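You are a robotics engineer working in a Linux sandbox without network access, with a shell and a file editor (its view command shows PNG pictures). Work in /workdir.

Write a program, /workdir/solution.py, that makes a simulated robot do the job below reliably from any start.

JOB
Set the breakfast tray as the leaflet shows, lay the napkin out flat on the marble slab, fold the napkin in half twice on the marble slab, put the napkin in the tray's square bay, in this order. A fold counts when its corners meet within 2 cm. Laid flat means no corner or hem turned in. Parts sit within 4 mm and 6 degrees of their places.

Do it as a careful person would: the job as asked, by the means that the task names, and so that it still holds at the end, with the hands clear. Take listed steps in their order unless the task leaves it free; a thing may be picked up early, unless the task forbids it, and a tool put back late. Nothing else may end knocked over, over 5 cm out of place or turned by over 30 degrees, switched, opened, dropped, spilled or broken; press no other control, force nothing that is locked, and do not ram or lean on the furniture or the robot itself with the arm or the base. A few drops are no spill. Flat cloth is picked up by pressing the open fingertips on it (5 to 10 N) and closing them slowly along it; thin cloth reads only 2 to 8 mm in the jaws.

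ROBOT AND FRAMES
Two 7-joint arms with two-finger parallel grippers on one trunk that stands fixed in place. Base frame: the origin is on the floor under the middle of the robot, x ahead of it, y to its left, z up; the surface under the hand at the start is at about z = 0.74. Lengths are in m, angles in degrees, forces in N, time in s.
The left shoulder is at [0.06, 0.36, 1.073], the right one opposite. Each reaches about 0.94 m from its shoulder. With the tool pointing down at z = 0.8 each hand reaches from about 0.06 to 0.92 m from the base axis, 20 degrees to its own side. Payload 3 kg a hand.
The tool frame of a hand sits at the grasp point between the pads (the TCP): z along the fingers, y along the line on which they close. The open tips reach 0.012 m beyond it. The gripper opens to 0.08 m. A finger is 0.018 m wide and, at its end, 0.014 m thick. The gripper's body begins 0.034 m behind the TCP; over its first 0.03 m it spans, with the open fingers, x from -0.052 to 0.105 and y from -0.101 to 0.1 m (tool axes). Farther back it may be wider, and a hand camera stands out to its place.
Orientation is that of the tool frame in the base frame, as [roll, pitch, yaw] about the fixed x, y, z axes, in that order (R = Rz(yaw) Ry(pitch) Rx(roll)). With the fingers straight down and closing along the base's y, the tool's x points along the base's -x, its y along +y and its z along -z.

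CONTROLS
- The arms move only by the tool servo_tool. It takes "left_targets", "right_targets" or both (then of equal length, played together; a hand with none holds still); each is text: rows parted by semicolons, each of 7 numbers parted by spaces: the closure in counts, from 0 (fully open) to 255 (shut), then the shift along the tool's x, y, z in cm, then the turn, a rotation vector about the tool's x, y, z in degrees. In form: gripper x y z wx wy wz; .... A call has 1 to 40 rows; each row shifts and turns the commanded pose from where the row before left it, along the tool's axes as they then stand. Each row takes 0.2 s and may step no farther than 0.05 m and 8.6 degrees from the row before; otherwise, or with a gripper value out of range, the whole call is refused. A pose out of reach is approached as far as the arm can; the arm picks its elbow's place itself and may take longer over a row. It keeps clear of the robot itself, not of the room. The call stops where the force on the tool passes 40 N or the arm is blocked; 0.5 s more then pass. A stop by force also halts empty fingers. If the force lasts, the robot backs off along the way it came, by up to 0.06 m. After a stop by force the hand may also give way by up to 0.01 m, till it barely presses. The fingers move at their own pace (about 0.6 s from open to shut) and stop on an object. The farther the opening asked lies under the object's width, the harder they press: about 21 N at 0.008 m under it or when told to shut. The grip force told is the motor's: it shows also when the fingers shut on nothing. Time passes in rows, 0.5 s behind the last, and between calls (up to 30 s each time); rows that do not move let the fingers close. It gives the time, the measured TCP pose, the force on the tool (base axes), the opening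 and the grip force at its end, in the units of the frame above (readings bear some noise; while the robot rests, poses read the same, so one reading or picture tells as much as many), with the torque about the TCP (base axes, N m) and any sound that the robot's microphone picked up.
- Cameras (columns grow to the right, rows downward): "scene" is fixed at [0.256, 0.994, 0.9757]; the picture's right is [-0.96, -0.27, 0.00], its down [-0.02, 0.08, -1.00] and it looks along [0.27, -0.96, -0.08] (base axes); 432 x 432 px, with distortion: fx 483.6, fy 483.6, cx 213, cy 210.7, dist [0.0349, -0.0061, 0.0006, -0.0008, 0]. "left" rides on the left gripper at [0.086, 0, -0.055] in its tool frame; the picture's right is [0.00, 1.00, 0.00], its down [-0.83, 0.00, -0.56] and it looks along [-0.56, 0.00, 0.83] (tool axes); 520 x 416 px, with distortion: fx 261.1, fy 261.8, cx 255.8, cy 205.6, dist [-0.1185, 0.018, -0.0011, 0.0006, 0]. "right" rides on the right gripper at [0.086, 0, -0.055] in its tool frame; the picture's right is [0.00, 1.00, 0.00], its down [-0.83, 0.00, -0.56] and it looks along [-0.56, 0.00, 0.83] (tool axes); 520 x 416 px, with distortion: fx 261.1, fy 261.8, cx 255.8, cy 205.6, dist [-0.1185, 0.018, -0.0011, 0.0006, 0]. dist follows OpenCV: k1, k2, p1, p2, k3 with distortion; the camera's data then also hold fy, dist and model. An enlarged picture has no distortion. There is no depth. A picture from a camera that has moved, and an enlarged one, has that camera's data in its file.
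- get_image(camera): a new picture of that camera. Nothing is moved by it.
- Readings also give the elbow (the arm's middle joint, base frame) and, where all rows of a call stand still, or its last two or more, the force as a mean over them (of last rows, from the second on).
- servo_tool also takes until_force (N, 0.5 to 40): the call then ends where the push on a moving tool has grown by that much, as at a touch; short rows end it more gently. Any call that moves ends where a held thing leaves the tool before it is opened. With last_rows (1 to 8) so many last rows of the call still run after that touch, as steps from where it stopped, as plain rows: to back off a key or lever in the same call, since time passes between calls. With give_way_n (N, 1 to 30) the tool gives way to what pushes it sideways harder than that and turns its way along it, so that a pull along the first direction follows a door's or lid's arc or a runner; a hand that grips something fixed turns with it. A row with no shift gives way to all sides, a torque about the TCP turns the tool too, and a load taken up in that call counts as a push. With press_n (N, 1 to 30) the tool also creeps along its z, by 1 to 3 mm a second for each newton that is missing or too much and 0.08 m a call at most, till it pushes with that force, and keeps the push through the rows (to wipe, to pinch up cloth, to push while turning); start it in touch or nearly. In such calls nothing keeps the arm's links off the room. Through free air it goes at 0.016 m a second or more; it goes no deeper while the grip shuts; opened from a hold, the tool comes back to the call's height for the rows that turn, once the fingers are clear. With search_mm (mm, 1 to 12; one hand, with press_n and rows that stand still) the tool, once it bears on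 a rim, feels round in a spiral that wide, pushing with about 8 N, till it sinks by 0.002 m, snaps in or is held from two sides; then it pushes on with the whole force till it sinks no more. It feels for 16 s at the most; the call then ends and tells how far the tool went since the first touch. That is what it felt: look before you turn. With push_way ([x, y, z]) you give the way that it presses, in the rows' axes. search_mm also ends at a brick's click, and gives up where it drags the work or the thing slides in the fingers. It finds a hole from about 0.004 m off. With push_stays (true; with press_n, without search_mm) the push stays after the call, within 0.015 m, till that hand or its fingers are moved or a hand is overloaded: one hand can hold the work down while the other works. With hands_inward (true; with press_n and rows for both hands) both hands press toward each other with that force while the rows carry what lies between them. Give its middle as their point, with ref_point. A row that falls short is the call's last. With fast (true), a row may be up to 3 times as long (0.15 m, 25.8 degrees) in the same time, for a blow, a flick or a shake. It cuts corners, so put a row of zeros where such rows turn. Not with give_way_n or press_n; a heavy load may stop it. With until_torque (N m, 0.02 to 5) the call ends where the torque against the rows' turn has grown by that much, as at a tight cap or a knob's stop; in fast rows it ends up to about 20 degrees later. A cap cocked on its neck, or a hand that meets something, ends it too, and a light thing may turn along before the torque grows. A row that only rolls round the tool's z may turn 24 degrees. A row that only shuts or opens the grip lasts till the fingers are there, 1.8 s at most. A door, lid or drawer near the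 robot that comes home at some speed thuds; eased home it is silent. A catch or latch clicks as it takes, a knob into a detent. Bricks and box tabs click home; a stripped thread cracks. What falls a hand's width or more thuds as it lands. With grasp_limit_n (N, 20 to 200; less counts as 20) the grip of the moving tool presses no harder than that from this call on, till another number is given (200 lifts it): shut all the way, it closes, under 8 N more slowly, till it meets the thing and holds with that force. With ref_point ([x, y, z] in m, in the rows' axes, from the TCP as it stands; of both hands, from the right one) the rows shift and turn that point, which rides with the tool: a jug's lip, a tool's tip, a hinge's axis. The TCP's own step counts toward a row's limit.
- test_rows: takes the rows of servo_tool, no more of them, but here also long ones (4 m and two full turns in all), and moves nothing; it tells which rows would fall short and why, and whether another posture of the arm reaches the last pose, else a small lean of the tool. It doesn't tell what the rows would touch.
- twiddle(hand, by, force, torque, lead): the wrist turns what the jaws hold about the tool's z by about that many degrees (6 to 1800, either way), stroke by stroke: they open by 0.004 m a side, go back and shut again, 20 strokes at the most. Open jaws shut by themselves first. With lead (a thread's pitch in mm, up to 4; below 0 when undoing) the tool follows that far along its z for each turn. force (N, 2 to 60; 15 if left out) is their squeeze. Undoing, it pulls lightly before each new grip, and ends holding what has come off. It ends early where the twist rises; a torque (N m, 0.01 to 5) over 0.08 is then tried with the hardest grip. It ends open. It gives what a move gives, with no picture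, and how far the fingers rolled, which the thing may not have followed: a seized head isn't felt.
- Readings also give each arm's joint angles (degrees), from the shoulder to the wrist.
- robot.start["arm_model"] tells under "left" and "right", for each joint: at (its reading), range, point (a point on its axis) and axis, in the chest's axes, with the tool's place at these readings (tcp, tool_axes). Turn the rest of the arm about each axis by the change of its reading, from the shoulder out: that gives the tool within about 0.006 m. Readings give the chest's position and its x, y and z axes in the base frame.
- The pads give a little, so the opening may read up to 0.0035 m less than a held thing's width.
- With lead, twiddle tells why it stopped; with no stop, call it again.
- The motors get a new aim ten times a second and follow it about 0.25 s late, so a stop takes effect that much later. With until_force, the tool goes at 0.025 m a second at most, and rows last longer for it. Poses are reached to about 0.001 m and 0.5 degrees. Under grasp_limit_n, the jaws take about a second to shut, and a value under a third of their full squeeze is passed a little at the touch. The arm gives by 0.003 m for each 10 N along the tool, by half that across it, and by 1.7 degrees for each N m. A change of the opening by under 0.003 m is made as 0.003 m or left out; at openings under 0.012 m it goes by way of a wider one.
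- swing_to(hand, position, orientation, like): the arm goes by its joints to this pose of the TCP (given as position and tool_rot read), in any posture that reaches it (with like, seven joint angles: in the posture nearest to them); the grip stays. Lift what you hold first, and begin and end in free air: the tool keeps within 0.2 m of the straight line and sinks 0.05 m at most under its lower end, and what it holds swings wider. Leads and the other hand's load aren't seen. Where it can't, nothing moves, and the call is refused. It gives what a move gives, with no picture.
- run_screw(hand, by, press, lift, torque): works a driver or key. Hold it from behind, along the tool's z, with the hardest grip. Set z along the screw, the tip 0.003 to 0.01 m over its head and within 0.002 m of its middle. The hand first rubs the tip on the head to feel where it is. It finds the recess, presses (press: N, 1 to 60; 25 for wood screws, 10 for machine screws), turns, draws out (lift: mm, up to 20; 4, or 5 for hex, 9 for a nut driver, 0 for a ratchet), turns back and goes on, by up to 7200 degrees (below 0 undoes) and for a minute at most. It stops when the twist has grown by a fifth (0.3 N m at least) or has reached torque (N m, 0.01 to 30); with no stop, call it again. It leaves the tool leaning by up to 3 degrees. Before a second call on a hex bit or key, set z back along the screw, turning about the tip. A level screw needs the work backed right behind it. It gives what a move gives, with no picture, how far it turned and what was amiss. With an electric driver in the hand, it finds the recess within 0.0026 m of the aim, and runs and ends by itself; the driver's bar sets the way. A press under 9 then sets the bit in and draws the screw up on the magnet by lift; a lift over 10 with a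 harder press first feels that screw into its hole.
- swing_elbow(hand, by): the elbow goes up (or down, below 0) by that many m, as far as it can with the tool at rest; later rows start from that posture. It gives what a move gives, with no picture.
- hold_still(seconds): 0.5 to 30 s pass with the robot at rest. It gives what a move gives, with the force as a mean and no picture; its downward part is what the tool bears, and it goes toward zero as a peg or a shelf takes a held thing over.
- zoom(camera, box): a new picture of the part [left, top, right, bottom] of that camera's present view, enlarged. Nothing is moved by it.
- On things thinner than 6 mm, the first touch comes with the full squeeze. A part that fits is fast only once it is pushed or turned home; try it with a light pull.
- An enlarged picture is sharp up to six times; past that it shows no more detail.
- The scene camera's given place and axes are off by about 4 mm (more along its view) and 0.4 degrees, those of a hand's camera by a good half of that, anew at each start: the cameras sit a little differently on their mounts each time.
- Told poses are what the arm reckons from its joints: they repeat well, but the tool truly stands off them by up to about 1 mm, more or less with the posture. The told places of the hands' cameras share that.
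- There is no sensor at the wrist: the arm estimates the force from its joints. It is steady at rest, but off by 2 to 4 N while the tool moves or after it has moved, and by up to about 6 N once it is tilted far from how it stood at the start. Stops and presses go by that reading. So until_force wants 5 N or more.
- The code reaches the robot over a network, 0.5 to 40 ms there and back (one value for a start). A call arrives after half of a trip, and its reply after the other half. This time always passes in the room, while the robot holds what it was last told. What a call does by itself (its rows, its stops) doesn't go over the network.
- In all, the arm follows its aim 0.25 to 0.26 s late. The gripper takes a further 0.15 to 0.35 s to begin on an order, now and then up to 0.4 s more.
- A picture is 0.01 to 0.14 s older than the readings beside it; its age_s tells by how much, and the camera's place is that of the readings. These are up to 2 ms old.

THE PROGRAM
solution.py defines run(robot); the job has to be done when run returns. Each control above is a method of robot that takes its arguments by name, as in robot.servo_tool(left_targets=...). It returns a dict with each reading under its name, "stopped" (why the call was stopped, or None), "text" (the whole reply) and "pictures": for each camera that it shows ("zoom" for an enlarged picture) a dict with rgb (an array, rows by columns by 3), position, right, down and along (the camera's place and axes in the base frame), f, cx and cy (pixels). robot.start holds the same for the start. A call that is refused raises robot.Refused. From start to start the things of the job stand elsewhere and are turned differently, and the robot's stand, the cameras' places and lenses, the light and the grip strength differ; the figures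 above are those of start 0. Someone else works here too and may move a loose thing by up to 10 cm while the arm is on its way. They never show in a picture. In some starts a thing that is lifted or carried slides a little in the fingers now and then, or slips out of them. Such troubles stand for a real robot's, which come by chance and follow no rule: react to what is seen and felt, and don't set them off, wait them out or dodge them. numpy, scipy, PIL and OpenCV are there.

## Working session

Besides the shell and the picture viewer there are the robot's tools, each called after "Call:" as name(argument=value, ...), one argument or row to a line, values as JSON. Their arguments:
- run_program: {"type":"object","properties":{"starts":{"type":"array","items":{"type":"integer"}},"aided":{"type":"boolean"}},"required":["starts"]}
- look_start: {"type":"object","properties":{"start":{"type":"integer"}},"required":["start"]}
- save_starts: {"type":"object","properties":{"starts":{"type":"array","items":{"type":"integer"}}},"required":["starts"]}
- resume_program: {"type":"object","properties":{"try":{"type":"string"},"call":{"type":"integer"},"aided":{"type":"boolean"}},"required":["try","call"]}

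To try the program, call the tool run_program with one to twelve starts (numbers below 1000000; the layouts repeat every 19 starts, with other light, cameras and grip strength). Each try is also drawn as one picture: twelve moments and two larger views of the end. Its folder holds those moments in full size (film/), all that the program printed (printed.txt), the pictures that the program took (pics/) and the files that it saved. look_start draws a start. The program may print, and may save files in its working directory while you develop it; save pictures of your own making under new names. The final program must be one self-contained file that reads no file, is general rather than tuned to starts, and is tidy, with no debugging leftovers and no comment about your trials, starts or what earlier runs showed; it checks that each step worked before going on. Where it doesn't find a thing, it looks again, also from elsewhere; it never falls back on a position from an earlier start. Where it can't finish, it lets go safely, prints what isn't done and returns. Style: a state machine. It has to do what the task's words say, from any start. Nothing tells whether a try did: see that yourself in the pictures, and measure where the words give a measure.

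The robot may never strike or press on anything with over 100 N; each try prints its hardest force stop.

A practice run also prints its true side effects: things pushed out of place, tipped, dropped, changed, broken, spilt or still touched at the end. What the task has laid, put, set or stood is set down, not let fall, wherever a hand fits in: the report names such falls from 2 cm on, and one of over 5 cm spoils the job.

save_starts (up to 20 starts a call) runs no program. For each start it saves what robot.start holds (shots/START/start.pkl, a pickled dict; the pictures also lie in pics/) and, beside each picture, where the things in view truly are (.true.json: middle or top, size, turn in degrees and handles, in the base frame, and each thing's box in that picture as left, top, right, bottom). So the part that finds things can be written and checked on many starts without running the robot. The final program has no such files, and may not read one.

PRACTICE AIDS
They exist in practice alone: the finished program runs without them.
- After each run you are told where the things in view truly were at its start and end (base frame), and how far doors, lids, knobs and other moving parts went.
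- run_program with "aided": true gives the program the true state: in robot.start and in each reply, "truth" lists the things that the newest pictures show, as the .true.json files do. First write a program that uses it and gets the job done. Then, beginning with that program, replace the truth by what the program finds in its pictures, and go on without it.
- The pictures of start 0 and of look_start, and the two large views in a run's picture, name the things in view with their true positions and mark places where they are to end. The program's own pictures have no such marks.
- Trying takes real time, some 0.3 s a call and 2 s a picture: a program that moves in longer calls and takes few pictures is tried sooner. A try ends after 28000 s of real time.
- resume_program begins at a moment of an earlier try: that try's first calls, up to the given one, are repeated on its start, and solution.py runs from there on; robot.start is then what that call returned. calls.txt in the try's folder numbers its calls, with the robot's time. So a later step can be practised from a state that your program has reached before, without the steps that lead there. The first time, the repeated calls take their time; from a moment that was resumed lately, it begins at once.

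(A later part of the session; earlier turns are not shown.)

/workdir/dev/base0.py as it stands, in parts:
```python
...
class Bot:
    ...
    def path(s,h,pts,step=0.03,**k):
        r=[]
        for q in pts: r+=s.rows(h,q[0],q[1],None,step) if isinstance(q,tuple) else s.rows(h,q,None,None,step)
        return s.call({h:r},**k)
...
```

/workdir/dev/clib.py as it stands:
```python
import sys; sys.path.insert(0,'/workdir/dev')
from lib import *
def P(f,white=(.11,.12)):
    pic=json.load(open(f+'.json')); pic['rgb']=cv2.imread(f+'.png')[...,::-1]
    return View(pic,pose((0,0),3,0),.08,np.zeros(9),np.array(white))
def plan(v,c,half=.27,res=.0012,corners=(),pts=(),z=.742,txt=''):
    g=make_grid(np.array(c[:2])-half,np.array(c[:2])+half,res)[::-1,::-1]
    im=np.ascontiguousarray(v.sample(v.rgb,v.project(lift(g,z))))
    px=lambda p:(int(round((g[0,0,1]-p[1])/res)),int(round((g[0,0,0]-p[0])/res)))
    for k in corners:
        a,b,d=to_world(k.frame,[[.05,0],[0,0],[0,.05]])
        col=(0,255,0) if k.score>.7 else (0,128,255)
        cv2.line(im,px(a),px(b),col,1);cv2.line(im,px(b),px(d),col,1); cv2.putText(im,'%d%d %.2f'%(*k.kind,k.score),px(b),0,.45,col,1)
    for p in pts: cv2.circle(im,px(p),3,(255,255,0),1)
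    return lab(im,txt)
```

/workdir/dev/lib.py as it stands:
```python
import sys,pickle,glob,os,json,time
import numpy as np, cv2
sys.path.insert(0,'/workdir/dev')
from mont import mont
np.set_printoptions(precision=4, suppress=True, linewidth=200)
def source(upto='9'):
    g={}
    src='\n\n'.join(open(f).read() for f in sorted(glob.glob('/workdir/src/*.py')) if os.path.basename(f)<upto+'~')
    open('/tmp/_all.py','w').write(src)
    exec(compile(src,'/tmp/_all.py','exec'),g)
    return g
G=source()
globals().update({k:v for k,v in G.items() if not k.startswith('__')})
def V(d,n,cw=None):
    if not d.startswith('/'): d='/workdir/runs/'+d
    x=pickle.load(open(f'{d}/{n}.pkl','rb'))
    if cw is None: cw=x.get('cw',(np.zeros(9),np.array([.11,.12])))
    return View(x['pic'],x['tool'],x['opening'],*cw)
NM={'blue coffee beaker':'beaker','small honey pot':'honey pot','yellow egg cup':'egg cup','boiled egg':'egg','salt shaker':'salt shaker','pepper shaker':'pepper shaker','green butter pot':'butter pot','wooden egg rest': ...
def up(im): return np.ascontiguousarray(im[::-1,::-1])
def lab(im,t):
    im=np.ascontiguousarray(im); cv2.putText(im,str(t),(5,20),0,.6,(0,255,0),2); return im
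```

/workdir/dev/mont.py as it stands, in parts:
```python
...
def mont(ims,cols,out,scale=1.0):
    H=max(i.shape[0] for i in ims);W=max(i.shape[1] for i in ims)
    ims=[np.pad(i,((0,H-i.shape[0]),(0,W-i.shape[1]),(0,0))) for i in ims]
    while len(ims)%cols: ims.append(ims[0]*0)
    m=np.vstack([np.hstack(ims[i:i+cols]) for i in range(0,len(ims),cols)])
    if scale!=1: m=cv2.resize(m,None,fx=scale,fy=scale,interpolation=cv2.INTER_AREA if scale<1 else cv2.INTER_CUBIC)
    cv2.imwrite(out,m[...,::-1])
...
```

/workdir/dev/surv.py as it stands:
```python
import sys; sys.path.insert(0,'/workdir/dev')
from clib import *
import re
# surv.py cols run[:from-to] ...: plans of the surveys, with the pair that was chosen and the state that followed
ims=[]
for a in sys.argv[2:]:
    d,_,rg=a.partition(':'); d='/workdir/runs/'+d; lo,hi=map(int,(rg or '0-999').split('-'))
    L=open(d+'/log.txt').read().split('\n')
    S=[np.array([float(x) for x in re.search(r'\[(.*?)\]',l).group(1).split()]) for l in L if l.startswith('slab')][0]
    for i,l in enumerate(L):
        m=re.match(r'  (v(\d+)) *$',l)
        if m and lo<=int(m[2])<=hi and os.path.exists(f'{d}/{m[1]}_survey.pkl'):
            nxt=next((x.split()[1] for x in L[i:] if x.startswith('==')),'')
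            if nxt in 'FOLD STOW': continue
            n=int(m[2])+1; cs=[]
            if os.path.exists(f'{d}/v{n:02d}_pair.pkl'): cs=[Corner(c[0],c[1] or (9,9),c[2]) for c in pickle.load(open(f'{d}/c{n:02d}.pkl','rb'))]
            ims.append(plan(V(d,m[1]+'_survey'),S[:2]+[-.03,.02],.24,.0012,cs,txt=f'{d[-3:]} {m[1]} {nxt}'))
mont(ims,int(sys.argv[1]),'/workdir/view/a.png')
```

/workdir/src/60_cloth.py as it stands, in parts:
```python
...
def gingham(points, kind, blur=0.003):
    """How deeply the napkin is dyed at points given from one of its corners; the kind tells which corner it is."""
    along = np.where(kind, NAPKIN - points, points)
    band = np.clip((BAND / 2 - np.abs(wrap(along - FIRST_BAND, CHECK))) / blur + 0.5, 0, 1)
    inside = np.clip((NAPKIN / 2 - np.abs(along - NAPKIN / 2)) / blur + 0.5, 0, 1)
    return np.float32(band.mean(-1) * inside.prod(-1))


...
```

```bash
cd /workdir; cat dev/sc2.py; ls runs | sed 's/_start.*//' | sort -u | tail -12 | tr '\n' ' '; for r in 050 051 052 053 054 056; do python3 dev/sc2.py $r; done
```

```text
import sys,glob,re,numpy as np
np.set_printoptions(precision=0,suppress=True)
def arr(l): return np.array(eval(re.search(r'\[\[.*\]\]',l)[0]))
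for d in sorted(x for a in sys.argv[1:] for x in glob.glob('/workdir/runs/%s_*'%a)):
    try: L=open(d+'/log.txt').read().split('\n')
    except OSError: continue
    S=None
    for i,l in enumerate(L):
        if l.startswith('slab'): S=np.array([float(x) for x in re.findall(r'-?[\d.]+(?:e-?\d+)?',l)[:3]])
        if l.startswith('== FOLD '):
            prev=[x for x in L[:i] if x.startswith('NAP ')][-1]
            if not re.match(r'NAP \w+1 ',prev) or '[[' not in prev: continue
            blk=[]
            for x in L[i+1:]:
                if x.startswith('=='): break
                blk.append(x)
            T=arr(prev); near=np.argsort(T[:,0])[:2]
            e=[x for x in L[:i] if x.startswith('  end [')][-1]
            ev=[float(x) for x in re.findall(r'-?[\d.]+(?:e-?\d+)?',e)]
            und=[x for x in blk if x.startswith('NAP under')]
            if not und: continue
            U=arr(und[0]); near=near[np.argsort(-U[near,2])]
            edge=S[0]-.225 if S is not None else 0
            yl=S[1]+ev[1]
            it=[x for x in blk if x.startswith('  intool left')]
            j=[x for x in blk if x.startswith('  joints')][0].split()[1]
            res=[x for x in blk if x.startswith('PAIRS')]
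            f=lambda P:' '.join('(%3.0f %3.0f %3.0f)'%((edge-P[k,0])*1000,(P[k,1]-yl)*1000,(P[k,2]-.74)*1000) for k in near)
            print(d[-12:].replace('start',''),j,'end %2.0f'%((-.225-ev[0])*1000),f(T),'| und',f(U),'|',it[0][14:].replace('  ',' '),'|',res[0].split()[7] if res else '')
046 047 048 049 050 051 052 053 054 055 056 057 053_191 [13.5, end 19 ( 13  -5   1) (  9   5   4) | und (  6  -7  22) (  4   1  22) | 0.0026 [ 2.6 -0.2 -6.4] [11.4 -0.3 -8.7] | 9/7
053_192 [15.5, end 20 ( 10  -5  10) ( 10 -25   3) | und (  4 -10  23) ( 10 -25   5) | 0.0018 [ 3.3 0.7 -5.4] [-11. -17.  8.1] | 192/192
053_193 [21.0, end 21 ( 19  -1   6) ( 15   9   4) | und (  8  -4  27) (  3   5  26) | 0.0023 [ 7.3 0.5 -5.4] [-3. -0.1 -7.9] | 24/24
053_194 [34.0, end 19 (  8  -0  10) (  4  -7   5) | und ( -3  -5  29) ( -4 -11  18) | 0.0031 [ 6.  2.3 -7.5] [-0.1 0.6 1.6] | 12/12
053_195 [35.1, end 18 ( 16  -2   6) ( 15  -3   3) | und (  5  -9  27) (  8  -6  19) | 0.0036 [ 6.2 -0.3 -4.3] [ 5.7 -1.5 -0.2] | 12/11
053_196 [38.1, end 18 (  9  -1   6) (  8  -4   4) | und ( -3  -5  26) ( -3  -6  21) | 0.003 [ 6.6 0.4 -5.8] [ 6.2 -0.5 -0.5] | 9/9
053_197 [17.4, end 19 ( 10  -2   5) ( 12  -7   3) | und (  3  -6  24) (  5 -10  21) | 0.0031 [ 8.6 0.1 -5.1] [ 5. -0.6 -1.7] | 8/7
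053_198 [38.9, end 18 ( 14  -7   3) ( -2  -2   9) | und (  6 -12  25) (-10  -6  17) | 0.0019 [ 0.6 -0.4 -8.6] [13.1 -0.  6.4] | 20/20
053_200 [45.6, end 19 ( 15  -3  -2) ( -1 -20   2) | und (  8  -6  25) ( -5 -20  11) | 0.0022 [ 9.3 -0. -10.8] [-3.4 -0.6 12.5] | 27/27
053_201 [11.6, end 19 ( 17 -25   4) (  3  -2  10) | und (  7 -28  23) ( -7  -5  21) | 0.0022 [-14.6 -0.7 -4.2] [13.2 -0.7 3. ] | 29/28
053_205 [31.0, end 19 ( 12   0  11) ( -2 -10   4) | und (  6  -5  26) ( -3 -12   5) | 0.002 [ 4.4 0.6 -8.5] [-4.8 -9. 18.3] | 200/200
054_190 -20 end 20 ( 15  -4   5) (  7   1   9) | und (  4  -4  22) ( -4   1  21) | 0.0022 [17.8 -0.2 1.3] [24.3 0.5 5.1] | 17/15
054_191 -30 end 20 (  7   2   6) (  5  -3  -3) | und ( -2  -2  26) (  2  -6  17) | 0.0022 [16.9 0.3 -1.9] [14.4 -0.  2.9] | 11/9
054_192 -30 end 20 ( 11  -5  10) ( 10  -4   9) | und ( -2  -8  29) ( -3  -4  25) | 0.0023 [14.5 1.5 -2.4] [19.9 -0.3 0.6] | 7/7
054_193 -30 end 17 ( 10   8   7) ( 12   5   7) | und (  5   6  21) (  3   4  18) | 0.0016 [14.4 -0.3 1.3] [13.2 -0.4 9.5] | 13/13
054_194 -30 end 18 ( 13  -2  11) (  7  -2  -1) | und ( -6  -7  35) ( -1  -5  22) | 0.0022 [11.4 1.7 -8.5] [14.4 1.2 0.2] | 13/13
054_199 -25 end 19 (  8  -0   6) (  6   4   7) | und ( -4  -4  28) ( -7  -0  25) | 0.0021 [15.4 0.8 -2.7] [20.7 0.5 -0.1] | 9/9
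054_200 -30 end 20 ( 11  -5   6) ( 10 -11   0) | und ( -2 -11  30) (  2 -14  23) | 0.0025 [12.6 0.1 -5. ] [10. -0.3 -0.2] | 15/14
054_202 -30 end 18 ( 10  -3   9) (  8 -29   9) | und ( -2  -7  25) ( -0 -33  21) | 0.0018 [16.8 0.5 2.2] [-9.9 -0.1 6.3] | 28/28
054_205 -30 end 20 ( 15  -6   6) (  7   5   9) | und (  1 -11  28) ( -4   1  26) | 0.0024 [ 8.2 -0.4 -2.4] [21.5 -0.6 -0.7] | 12/12
054_207 -30 end 16 (  4  -4  11) ( 13  -7   0) | und ( -8  -8  26) (  5 -10  24) | 0.0023 [11.6 -0.1 -0.6] [17.9 0.4 2.4] | 16/16
054_208 -30 end 17 ( 14   2   9) ( 15   2   4) | und ( -1  -1  31) (  3  -2  28) | 0.0022 [12.8 0.2 -4.5] [14.5 0.9 -7.8] | 13/10
056_190 -20 end 17 ( 16  -2   3) (  7  -4  -3) | und (  5  -4  24) (  5  -4   5) | 0.0016 [17.4 0.1 0.4] [19.5 -7.3 17.8] | 195/194
056_194 -30 end 18 (  7  -2  11) (  4  -6  -1) | und ( -9  -9  33) ( -3  -9  22) | 0.0022 [12.2 0.9 -4.3] [10.8 0.9 1.7] | 23/22
056_195 -30 end 16 ( 17  -8  14) ( 18  -4   9) | und (  1 -10  28) (  6  -7  26) | 0.0024 [ 8.9 -0.4 -3. ] [13. -0.8 -2.6] | 12/9
056_196 -30 end 16 (  6   1   7) ( -1   5   7) | und (  3  -0  17) ( -5   3  12) | 0.0016 [20.  0.3 2.1] [24.6 2.1 10.8] | 201/201
056_197 -30 end 19 (  9  -2   6) ( 11  -8   2) | und (  2  -4  24) (  3  -9  21) | 0.0024 [17.1 0.5 -1.1] [13.4 -0.3 2.4] | 11/11
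056_198 -30 end 18 (  8  -0   7) (  1  -0   5) | und (  1  -2  23) ( -4  -1  17) | 0.0022 [17.7 -0.4 -2.6] [20.5 -0.9 6.1] | 11/11
056_201 -30 end 16 (  9   3   8) ( -2   4   0) | und (  1   0  25) ( -2   2   2) | 0.0015 [29.3 -4.1 21.1] [23.8 0.3 -2.4] | 194/194
056_202 -30 end 19 ( 16  -4   4) (  9  -1   9) | und (  5  -7  25) ( -2  -4  25) | 0.0023 [14.8 -0.5 -1.4] [19.  0.3 0.9] | 9/9
056_204 -30 end 20 ( 16  -3   3) ( 13  -4   2) | und (  5  -7  29) (  3  -6  24) | 0.0022 [14.6 0.3 -6.9] [17.4 -0.5 0.4] | 10/10
056_206 -30 end 18 (  7  -1   7) (  7  -8   0) | und ( -1  -4  24) (  2  -9  17) | 0.0023 [15.1 -0.1 -0.9] [11.6 -0.5 3.9] | 10/7
056_208 -30 end 20 ( 10  -0   9) ( 14  -1   3) | und ( -5  -4  30) (  1  -5  28) | 0.0022 [10.8 0.3 -4.2] [11.9 1.2 -3.8] | 8/6
```

```bash
cd /workdir; python3 dev/surv.py 6 057_start195:0-12 057_start201:0-5 057_start203:0-4 057_start205:0-5; for s in 195 201 203 205; do echo "## $s"; grep -E "^== (SPREAD|TURN|SMOOTH|MIDDLE|FOLD)|sheet|flat|PAIRS (SPREAD|TURN|SMOOTH)|half" runs/057_start$s/log.txt | cut -c1-150 | sed 's/array//g;s/np.float64//g' | head -40; done
```

```text
## 195
  sheet (([-0.0316,  0.01  , 10.3048]), ([0.2144, 0.2046]), (0.783))
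== SPREAD 131.3
  half 0.12070001035625473 [-0.4 -3.1 -0.8] [0.3 2.9 0.9]
PAIRS SPREAD0 232/232 250/249 303/303 321/321 362/362 423/423 z [ 1.  1.  1. 12.]
  sheet (([-0.021 ,  0.0411, -8.9396]), ([0.3298, 0.2899]), (0.914))
== TURN 192.2
PAIRS TURN0 213/212 237/237 242/242 311/311 313/313 386/386 z [ 1.  1.  1. 12.]
  sheet (([ -0.0165,   0.0482, -45.    ]), ([0.3129, 0.2811]), (0.841))
== MIDDLE 211.7
  sheet (([  0.023 ,   0.0587, -20.6954]), ([0.3187, 0.28  ]), (0.776))
== SPREAD 227.8
  half 0.13070382549872056 [-0.6 -3.6  0.3] [ 0.2  3.3 -0.3]
PAIRS SPREAD0 220/220 245/245 295/295 315/315 361/361 404/404 z [ 4.  1. 11.  1.]
  sheet (([ 0.0002,  0.0081, -6.1155]), ([0.3285, 0.2866]), (0.954))
== TURN 287.9
PAIRS TURN0 197/197 217/217 241/241 252/252 277/277 358/357 z [ 4.  1. 12.  1.]
  sheet (([ -0.0548,   0.0429, -28.8557]), ([0.2806, 0.2955]), (0.803))
== SPREAD 308.8
  half 0.12730000981932404 [ 1.1 -3.4  1.3] [-0.9  3.8 -0.6]
PAIRS SPREAD0 257/257 268/268 306/306 316/316 379/379 433/433 z [ 2.  1.  7. 13.]
  sheet (([-0.0153,  0.0108, -7.2369]), ([0.3271, 0.2935]), (0.923))
== TURN 374.8
PAIRS TURN0 180/180 249/249 262/262 312/312 313/313 381/381 z [ 1.  1.  1. 13.]
  sheet (([-0.0332,  0.0742, 42.7688]), ([0.3126, 0.2844]), (0.758))
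== SPREAD 395.9
PAIRS SPREAD0 117/117 143/143 168/168 202/202 216/216 312/312 z [1. 8. 1. 2.]
  sheet (([-0.0889, -0.003 ,  6.9272]), ([0.24  , 0.3081]), (0.607))
== SPREAD 430.1
  half 0.12135001030078242 [ 1.  -2.6 -0.3] [ 0.5  3.1 -2.1]
PAIRS SPREAD0 238/238 268/267 315/315 318/318 398/398 412/411 z [ 7.  4. 18.  1.]
  sheet (([-0.0194,  0.0185, -1.273 ]), ([0.3251, 0.2995]), (0.943))
== TURN 490.4
PAIRS TURN0 208/208 234/234 275/274 294/293 313/313 391/391 z [ 8.  5. 25.  1.]
  sheet (([ -0.042 ,   0.0432, -24.5377]), ([0.2939, 0.2965]), (0.802))
== SPREAD 510.8
  half 0.14995213402949623 [-0.2 -2.5  0.5] [-0.3  1.6 -1. ]
PAIRS SPREAD0 306/306 309/309 316/316 325/325 435/435 452/452 z [ 9.  1.  1. 17.]
  sheet (([-0.0106,  0.0282, -2.978 ]), ([0.3268, 0.3254]), (0.958))
== SMOOTH 583.3
PAIRS SMOOTH0 314/314 318/318 321/321 325/325 449/448 455/455 z [ 2.  1.  1. 13.]
## 201
  sheet (([-0.0695, -0.0898,  8.8574]), ([0.2355, 0.2106]), (0.746))
== SPREAD 101.7
  half 0.1212605562415083 [ 0.9 -3.9  0. ] [ 0.6  2.4 -2.6]
PAIRS SPREAD0 264/264 302/301 306/305 318/318 390/390 449/449 z [ 1.  1.  1. 17.]
  sheet (([-0.0253,  0.0424, -3.3583]), ([0.3229, 0.3187]), (0.902))
== SMOOTH 163.3
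PAIRS SMOOTH0 264/264 315/315 317/317 321/321 410/410 449/449 z [1. 1. 1. 8.]
  sheet (([-0.0233,  0.0438, -4.0363]), ([0.3231, 0.3147]), (0.913))
  flat 00 0.95 [  0.3694   0.096  -92.013 ] 01 0.82 [ 0.36   -0.1949  1.3109] 10 0.96 [   0.6905    0.0754 -184.0363] 01 0.66 [ 0.6684 -0.233  79.3157
== TURN 253.9
PAIRS TURN0 196/196 235/235 267/267 320/320 330/330 378/378 z [1. 1. 7. 7.]
  sheet (([ -0.0345,   0.0532, -39.0782]), ([0.3161, 0.255 ]), (0.809))
== SPREAD 274.9
  half 0.1421090074555445 [ 2.3 -1.3  1.3] [ 1.3  2.6 -2. ]
PAIRS SPREAD0 314/314 318/317 318/318 326/326 449/448 453/453 z [11.  1.  4.  1.]
  sheet (([-0.0186,  0.0169,  1.9817]), ([0.3271, 0.3258]), (0.962))
== SMOOTH 334.1
PAIRS SMOOTH0 320/320 320/320 320/320 326/326 455/455 455/455 z [8. 1. 4. 1.]
  sheet (([-0.0184,  0.0158,  1.829 ]), ([0.3276, 0.3258]), (0.962))
  flat 11 0.97 [  0.3593   0.0624 -89.3272] 10 0.98 [ 0.3704 -0.2607  2.4071] 01 0.93 [   0.6802    0.0717 -177.5929] 00 0.95 [ 0.6924 -0.2515 92.5516
  sheet (([-0.0697,  0.0422,  0.7273]), ([0.3045, 0.3255]), (0.972))
== FOLD 413.9
  sheet (([ -0.0239,   0.0406, -88.127 ]), ([0.3377, 0.1617]), (0.918))
  sheet (([-0.0773,  0.0513,  6.7363]), ([0.3069, 0.1618]), (0.923))
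  sheet (([-0.0751,  0.0555,  4.4079]), ([0.3042, 0.1652]), (0.912))
  sheet (([-0.0752,  0.0542,  4.4913]), ([0.3047, 0.1642]), (0.92))
  sheet (([-0.0751,  0.0544,  4.4913]), ([0.3046, 0.1639]), (0.921))
  sheet (([-0.0751,  0.0547,  4.4668]), ([0.3046, 0.1634]), (0.923))
  sheet (([-0.0751,  0.0544,  3.7802]), ([0.3027, 0.1642]), (0.923))
  sheet (([-0.0751,  0.0543,  3.7802]), ([0.3024, 0.1643]), (0.919))
  sheet (([-0.0769,  0.051 ,  3.3298]), ([0.2978, 0.1641]), (0.929))
  sheet (([-0.0764,  0.0519,  2.9878]), ([0.2976, 0.1639]), (0.928))
  sheet (([-0.0767,  0.0522,  3.2168]), ([0.2977, 0.164 ]), (0.927))
  sheet (([-0.0791,  0.0493,  2.1961]), ([0.29  , 0.1637]), (0.939))
== MIDDLE 821.6
  sheet (([-0.0225,  0.0467,  0.7273]), ([0.333 , 0.1635]), (0.941))
## 203
  sheet (([ -0.0846,  -0.0439, -16.8022]), ([0.207 , 0.2533]), (0.69))
== SPREAD 112.5
  half 0.13215034052169522 [ 0.1 -3.1  1.8] [0.2 1.4 0.5]
PAIRS SPREAD0 219/219 275/275 314/314 316/316 363/363 433/433 z [1. 1. 5. 7.]
  sheet (([-0.0007,  0.008 , -0.0667]), ([0.3271, 0.2942]), (0.894))
== TURN 172.6
PAIRS TURN0 135/135 275/275 290/290 305/305 309/309 386/386 z [ 1.  0. 13.  7.]
  sheet (([ -0.0475,   0.0198, -29.1269]), ([0.3044, 0.3165]), (0.721))
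== SPREAD 193.9
  half 0.1409032025895792 [ 0.  -3.1  1.3] [ 0.6  3.1 -0.2]
PAIRS SPREAD0 306/306 311/311 322/322 326/326 445/445 449/449 z [9. 1. 1. 3.]
  sheet (([-0.0195,  0.0397, -1.9142]), ([0.3285, 0.326 ]), (0.951))
== SMOOTH 259.8
PAIRS SMOOTH0 311/311 312/312 323/323 325/325 448/448 451/451 z [6. 1. 1. 3.]
  sheet (([-0.0183,  0.0405, -1.6193]), ([0.3294, 0.3259]), (0.953))
  flat 11 0.96 [  0.3728   0.1465 -96.3885] 10 0.98 [ 0.3638 -0.1781  0.115 ] 01 0.91 [   0.6898    0.1372 -179.7405] 00 0.95 [ 0.6868 -0.1837 91.9938
  sheet (([-0.0713,  0.0445,  0.3005]), ([0.3015, 0.321 ]), (0.977))
== FOLD 337.9
  sheet (([ -0.0417,   0.0454, -88.4541]), ([0.3346, 0.1608]), (0.933))
== SPREAD 383.2
PAIRS SPREAD0 15/15 65/64 124/124 130/130 162/162 162/162 z [7. 9. 1. 2.]
  sheet (([-0.0488, -0.0233, 13.3924]), ([0.1614, 0.2872]), (0.766))
== SPREAD 415.7
PAIRS SPREAD0 40/39 141/141 170/170 176/175 198/197 337/337 z [1. 8. 9. 3.]
  sheet (([ -0.0901,   0.0015, -40.7085]), ([0.3849, 0.195 ]), (0.721))
== SPREAD 447.1
  half 0.10780260896657373 [-1.2 -4.4  1.4] [-0.3  5.2  0.3]
PAIRS SPREAD0 41/40 49/48 89/88 159/158 206/206 246/246 z [13.  4. 18.  1.]
  sheet (([-0.0535,  0.0495, -6.9884]), ([0.1715, 0.2881]), (0.71))
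== SPREAD 514.4
  half 0.16615075233052662 [-0.2 -1.9  0.5] [0.2 4.2 1. ]
PAIRS SPREAD0 72/72 176/176 246/246 272/272 315/315 341/341 z [3. 5. 1. 1.]
  sheet (([ 0.0793, -0.0119,  9.1812]), ([0.2393, 0.3268]), (0.768))
== SPREAD 572.7
  half 0.138456581642044 [ 0.4 -3.4  1.7] [0.7 1.8 0.1]
PAIRS SPREAD0 296/296 297/297 308/308 309/309 413/413 442/442 z [ 4. 15.  8.  5.]
  sheet (([-0.0087,  0.0002,  3.822 ]), ([0.325 , 0.3242]), (0.953))
== SMOOTH 633.7
PAIRS SMOOTH0 302/302 308/308 310/310 311/311 427/427 443/443 z [ 4. 10.  8.  5.]
  sheet (([-0.0076,  0.0015,  3.975 ]), ([0.3278, 0.3233]), (0.953))
## 205
  sheet (([-0.0283, -0.0102, 14.0363]), ([0.2139, 0.2168]), (0.754))
== SPREAD 123.6
  half 0.12975188823288855 [ 0.5 -2.8 -0.9] [ 1.3  4.  -1.2]
PAIRS SPREAD0 177/177 207/207 266/266 292/291 318/318 333/333 z [ 1.  1.  7. 21.]
  sheet (([ 0.0067,  0.0377, -1.8183]), ([0.3084, 0.2897]), (0.853))
== SPREAD 187.6
  half 0.12304999999999999 [-0.4 -2.4 -0.2] [ 1.9  2.3 -1.8]
PAIRS SPREAD0 199/198 264/264 282/281 312/312 328/328 414/414 z [13.  1. 18.  6.]
  sheet (([ 0.0036, -0.0191, -4.514 ]), ([0.3267, 0.2988]), (0.921))
== TURN 254.1
PAIRS TURN0 196/195 226/226 267/267 269/268 271/271 397/397 z [14.  2. 23.  5.]
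  sheet (([ -0.0392,   0.0129, -16.1226]), ([0.2981, 0.3135]), (0.785))
== SPREAD 275.2
  half 0.14400021701372537 [ 0.8 -2.9 -1. ] [ 2.8  3.7 -1.5]
PAIRS SPREAD0 313/313 318/318 319/319 324/324 447/447 454/454 z [2. 1. 1. 7.]
  sheet (([-0.0158,  0.0242, -1.9415]), ([0.3265, 0.3263]), (0.957))
== SMOOTH 340.9
PAIRS SMOOTH0 318/318 318/318 322/322 322/322 449/449 456/456 z [1. 1. 1. 5.]
  sheet (([-0.0126,  0.0242, -1.646 ]), ([0.3277, 0.3245]), (0.959))
  flat 01 0.97 [  0.3792   0.2272 -91.935 ] 11 0.97 [ 0.3703 -0.0944  1.389 ] 00 0.95 [   0.6994    0.2178 -182.8021] 10 0.96 [ 0.6896 -0.1012 89.2212
  sheet (([-0.0713,  0.0152,  0.    ]), ([0.3015, 0.3225]), (0.977))
== FOLD 448.7
  sheet (([ -0.0345,   0.0242, -90.    ]), ([0.3345, 0.162 ]), (0.946))
  sheet (([-0.0736,  0.0207,  4.1081]), ([0.309 , 0.1645]), (0.928))
  sheet (([-0.0724,  0.0226,  3.2705]), ([0.3084, 0.1643]), (0.935))
== FOLD 543.7
  sheet (([-0.0132,  0.0262,  4.3323]), ([0.1684, 0.1633]), (0.92))
  sheet (([-0.153 ,  0.0152,  0.    ]), ([0.138 , 0.1635]), (0.954))
  sheet (([-0.079 , -0.3436, 96.009 ]), ([0.1746, 0.1712]), (0.897))
== SPREAD 646.0
PAIRS SPREAD0 28/28 40/40 67/67 168/168 177/177 196/196 z [1. 2. 7. 7.]
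  sheet (([-0.0306, -0.0462, 23.7495]), ([0.1616, 0.2681]), (0.691))
== SPREAD 682.9
  half 0.16110077591371183 [ 1.5 -1.9  0.9] [ 1.2  3.  -0.2]
PAIRS SPREAD0 158/158 192/192 274/274 281/281 314/314 435/435 z [15.  1.  1.  7.]
  sheet (([  0.0698,   0.0515, -23.0255]), ([0.2823, 0.3421]), (0.688))
  sheet (([-0.0735,  0.013 ,  0.    ]), ([0.297, 0.321]), (0.686))
  sheet (([-0.064 ,  0.0134,  0.3794]), ([0.315 , 0.3269]), (0.937))
== MIDDLE 836.9
  sheet (([-0.0221,  0.0116, -0.8952]), ([0.3253, 0.3224]), (0.942))
```

View /workdir/view/a.png

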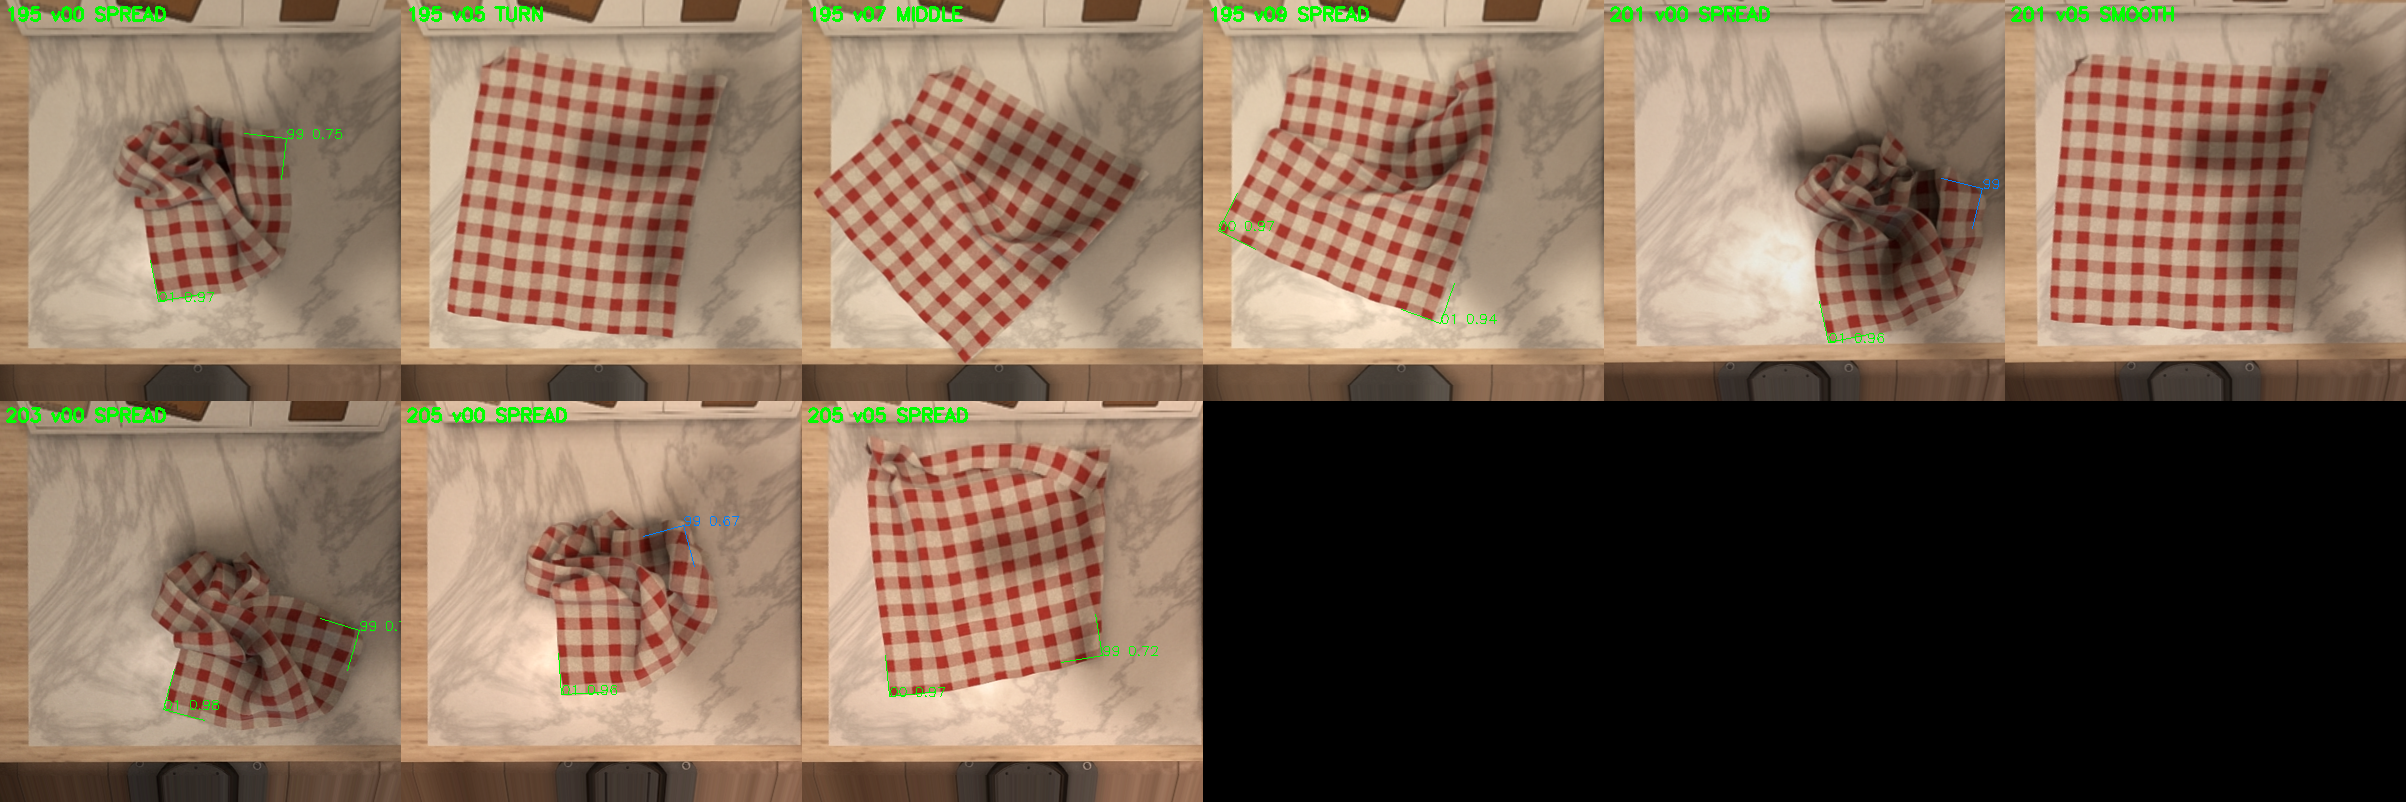

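```bash
cd /workdir; for s in 203 205 207 198 201; do echo "## $s"; grep -E -A7 "^PAIRS FOLD1" runs/057_start$s/log.txt | cut -c1-170 | sed 's/array//g;s/np.float64//g;s/np.float32//g' ; done; cat dev/surv.py; cat dev/endlook.py | head -40
```

```text
## 203
PAIRS FOLD1 14/14 25/24 306/306 307/307 323/322 323/322 z [ 2.  4. 13.  5.]
== READ_NAPKIN 371.2
  elbow right [4.2, 4.3, 28.3, 107.7, 3.0, 76.9, 32.0] 382.4 -> [4.2, 4.3, 28.3, 107.7, 3.0, 76.9, 32.0] 383.2 [-0.5  0.6  0.4 -0.4 -0.3 -0.3]
  v30
  sheet (([ -0.0417,   0.0454, -88.4541]), ([0.3346, 0.1608]), (0.933))
  tips [(0.77), (0.97)]
  even 0.78
  even 0.91
--
PAIRS FOLD1 14/14 17/9 306/306 307/307 308/308 308/308 z [18.  3.  9.  6.]
== READ_NAPKIN 796.7
  elbow right [3.2, 4.5, 29.0, 107.5, 3.3, 77.2, 31.6] 807.6 -> [3.2, 4.5, 29.0, 107.5, 3.3, 77.2, 31.6] 808.5 [ 0.4 -1.1  0.1 -0.3 -0.   0.2]
  v72
  sheet (([ -0.0266,   0.0559, -88.7002]), ([0.3329, 0.165 ]), (0.928))
  tips [(0.8), (0.94)]
  even 0.83
  even 0.89
## 205
PAIRS FOLD1 6/6 19/16 316/316 318/318 321/321 323/323 z [ 1.  1. 11.  1.]
== READ_NAPKIN 481.1
  v37
  sheet (([ -0.0345,   0.0242, -90.    ]), ([0.3345, 0.162 ]), (0.946))
  tips [(0.95), (0.92)]
  even 0.87
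  even 0.95
  meet 4.0 [162. 335.]
## 207
PAIRS FOLD1 11/11 25/12 301/301 309/309 314/313 322/321 z [ 1.  4. 23.  1.]
== READ_NAPKIN 342.3
  v27
  sheet (([ -0.0338,   0.0122, -90.6667]), ([0.3301, 0.1644]), (0.943))
  tips [(0.81), (0.9)]
  even 0.81
  even 0.83
  meet 7.0 [164. 330.]
## 198
PAIRS FOLD1 11/9 12/12 310/310 313/313 321/321 324/324 z [10. 14.  9.  8.]
== READ_NAPKIN 304.4
  v23
  sheet (([ -0.0267,   0.0156, -89.9917]), ([0.3325, 0.1648]), (0.943))
  tips [(0.91), (0.87)]
  even 0.86
  even 0.93
  meet 6.0 [165. 333.]
## 201
PAIRS FOLD1 12/12 13/11 318/318 319/319 319/319 320/320 z [4. 5. 8. 2.]
== READ_NAPKIN 446.2
  v35
  sheet (([ -0.0239,   0.0406, -88.127 ]), ([0.3377, 0.1617]), (0.918))
  tips [(0.93), (0.97)]
  even 0.84
  even 0.91
  meet 2.0 [162. 338.]
import sys; sys.path.insert(0,'/workdir/dev')
from clib import *
import re
# surv.py cols run[:from-to] ...: plans of the surveys, with the pair that was chosen and the state that followed
ims=[]
for a in sys.argv[2:]:
    d,_,rg=a.partition(':'); d='/workdir/runs/'+d; lo,hi=map(int,(rg or '0-999').split('-'))
    L=open(d+'/log.txt').read().split('\n')
    S=[np.array([float(x) for x in re.search(r'\[(.*?)\]',l).group(1).split()]) for l in L if l.startswith('slab')][0]
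    for i,l in enumerate(L):
        m=re.match(r'  (v(\d+)) *$',l)
        if m and lo<=int(m[2])<=hi and os.path.exists(f'{d}/{m[1]}_survey.pkl'):
            nxt=next((x.split()[1] for x in L[i:] if x.startswith('==')),'')
            if nxt in 'FOLD STOW': continue
            n=int(m[2])+1; cs=[]
            if os.path.exists(f'{d}/v{n:02d}_pair.pkl'): cs=[Corner(c[0],c[1] or (9,9),c[2]) for c in pickle.load(open(f'{d}/c{n:02d}.pkl','rb'))]
            ims.append(plan(V(d,m[1]+'_survey'),S[:2]+[-.03,.02],.24,.0012,cs,txt=f'{d[-3:]} {m[1]} {nxt}'))
mont(ims,int(sys.argv[1]),'/workdir/view/a.png')
import sys; sys.path.insert(0,'/workdir/dev')
from clib import *
import re
np.set_printoptions(precision=0,suppress=True,linewidth=200)
for pat in sys.argv[1:]:
  for d in sorted(glob.glob('/workdir/runs/%s*'%pat)):
    L=open(d+'/log.txt').read().split('\n'); T={}; k1=[]; ends=[]
    for i,l in enumerate(L):
        m=re.match(r'NAP (\S+) (\[\[.*\]\])',l)
        if m:
            T[m[1]]=np.array(eval(m[2]))
            if m[1]=='k1': k1=[int(re.match(r'  v(\d+)',x)[1]) for x in L[i+1:i+3] if x.startswith('  v')]
            if m[1]=='end': ends=[int(x[3:]) for x in L[i+1:i+8] if re.match(r'  v\d+$',x)][:2]
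            if m[1] in('FOLD1','FOLD2') and len(k1)==2:
                far=[i for i in range(4) if T['k1'][i,2]<.77]
                out=[]
                for a,b in zip(k1,ends):
                    c=Corner(*pickle.load(open(f'{d}/c{a:02d}.pkl','rb'))[0])
                    j=min(far,key=lambda i:norm(T['k1'][i,:2]-c.frame[:2]))
                    e=fit_corner(V(d,f'v{b:02d}_end'),c._replace(frame=c.frame+[.012,0,0]),.024,6)
                    out.append('k1err %s moved %s seen %s %.2f later %s'%((c.frame[:2]-T['k1'][j,:2])*1000,(T['end']-T['k1'])[j,:2]*1000,(e.frame-c.frame)[:2]*1000,e.score,(T[m[1]]-T['end'])[j,:2]*1000))
                print(d[-3:],m[1],' | '.join(out))
```

```bash
cd /workdir; cat dev/clib.py; cat > dev/t1.py <<'E'
import sys; sys.path.insert(0,'/workdir/dev')
from clib import *
import re
# t1.py run:tag ...  plan of the survey that follows each tag, and of the one before the step
ims=[]
for a in sys.argv[2:]:
    d,tag=a.split(':'); d='/workdir/runs/'+d
    L=open(d+'/log.txt').read().split('\n')
    S=[np.array([float(x) for x in re.search(r'\[(.*?)\]',l).group(1).split()]) for l in L if l.startswith('slab')][0]
    for i,l in enumerate(L):
        if l.startswith('NAP '+tag+' '):
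            T=np.array(eval(re.search(r'\[\[.*\]\]',l)[0]))
            v=next((x.strip() for x in L[i:] if re.match(r'  v\d+ *$',x) and os.path.exists(f'{d}/{x.strip()}_survey.pkl')),None)
            if not v: continue
            c=T[:,:2].mean(0); c=(T[:,:2].min(0)+T[:,:2].max(0))/2
            c[0]-=.06*(tag=='FOLD1')
            im=plan(V(d,v+'_survey'),c,.2,.0006,[],txt=f'{d[-3:]} {v}')
            for t in T:
                r,q=(.2-(t[:2]-c))/.0006
                cv2.circle(im,(int(q),int(r)),3,(0,0,255),-1)
            ims.append(im)
mont(ims,int(sys.argv[1]),'/workdir/view/a.png')
E
python3 dev/t1.py 3 057_start203:FOLD1 057_start205:FOLD1 057_start207:FOLD1 057_start198:FOLD1 057_start201:FOLD1
```

```text
import sys; sys.path.insert(0,'/workdir/dev')
from lib import *
def P(f,white=(.11,.12)):
    pic=json.load(open(f+'.json')); pic['rgb']=cv2.imread(f+'.png')[...,::-1]
    return View(pic,pose((0,0),3,0),.08,np.zeros(9),np.array(white))
def plan(v,c,half=.27,res=.0012,corners=(),pts=(),z=.742,txt=''):
    g=make_grid(np.array(c[:2])-half,np.array(c[:2])+half,res)[::-1,::-1]
    im=np.ascontiguousarray(v.sample(v.rgb,v.project(lift(g,z))))
    px=lambda p:(int(round((g[0,0,1]-p[1])/res)),int(round((g[0,0,0]-p[0])/res)))
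    for k in corners:
        a,b,d=to_world(k.frame,[[.05,0],[0,0],[0,.05]])
        col=(0,255,0) if k.score>.7 else (0,128,255)
        cv2.line(im,px(a),px(b),col,1);cv2.line(im,px(b),px(d),col,1); cv2.putText(im,'%d%d %.2f'%(*k.kind,k.score),px(b),0,.45,col,1)
    for p in pts: cv2.circle(im,px(p),3,(255,255,0),1)
    return lab(im,txt)
```

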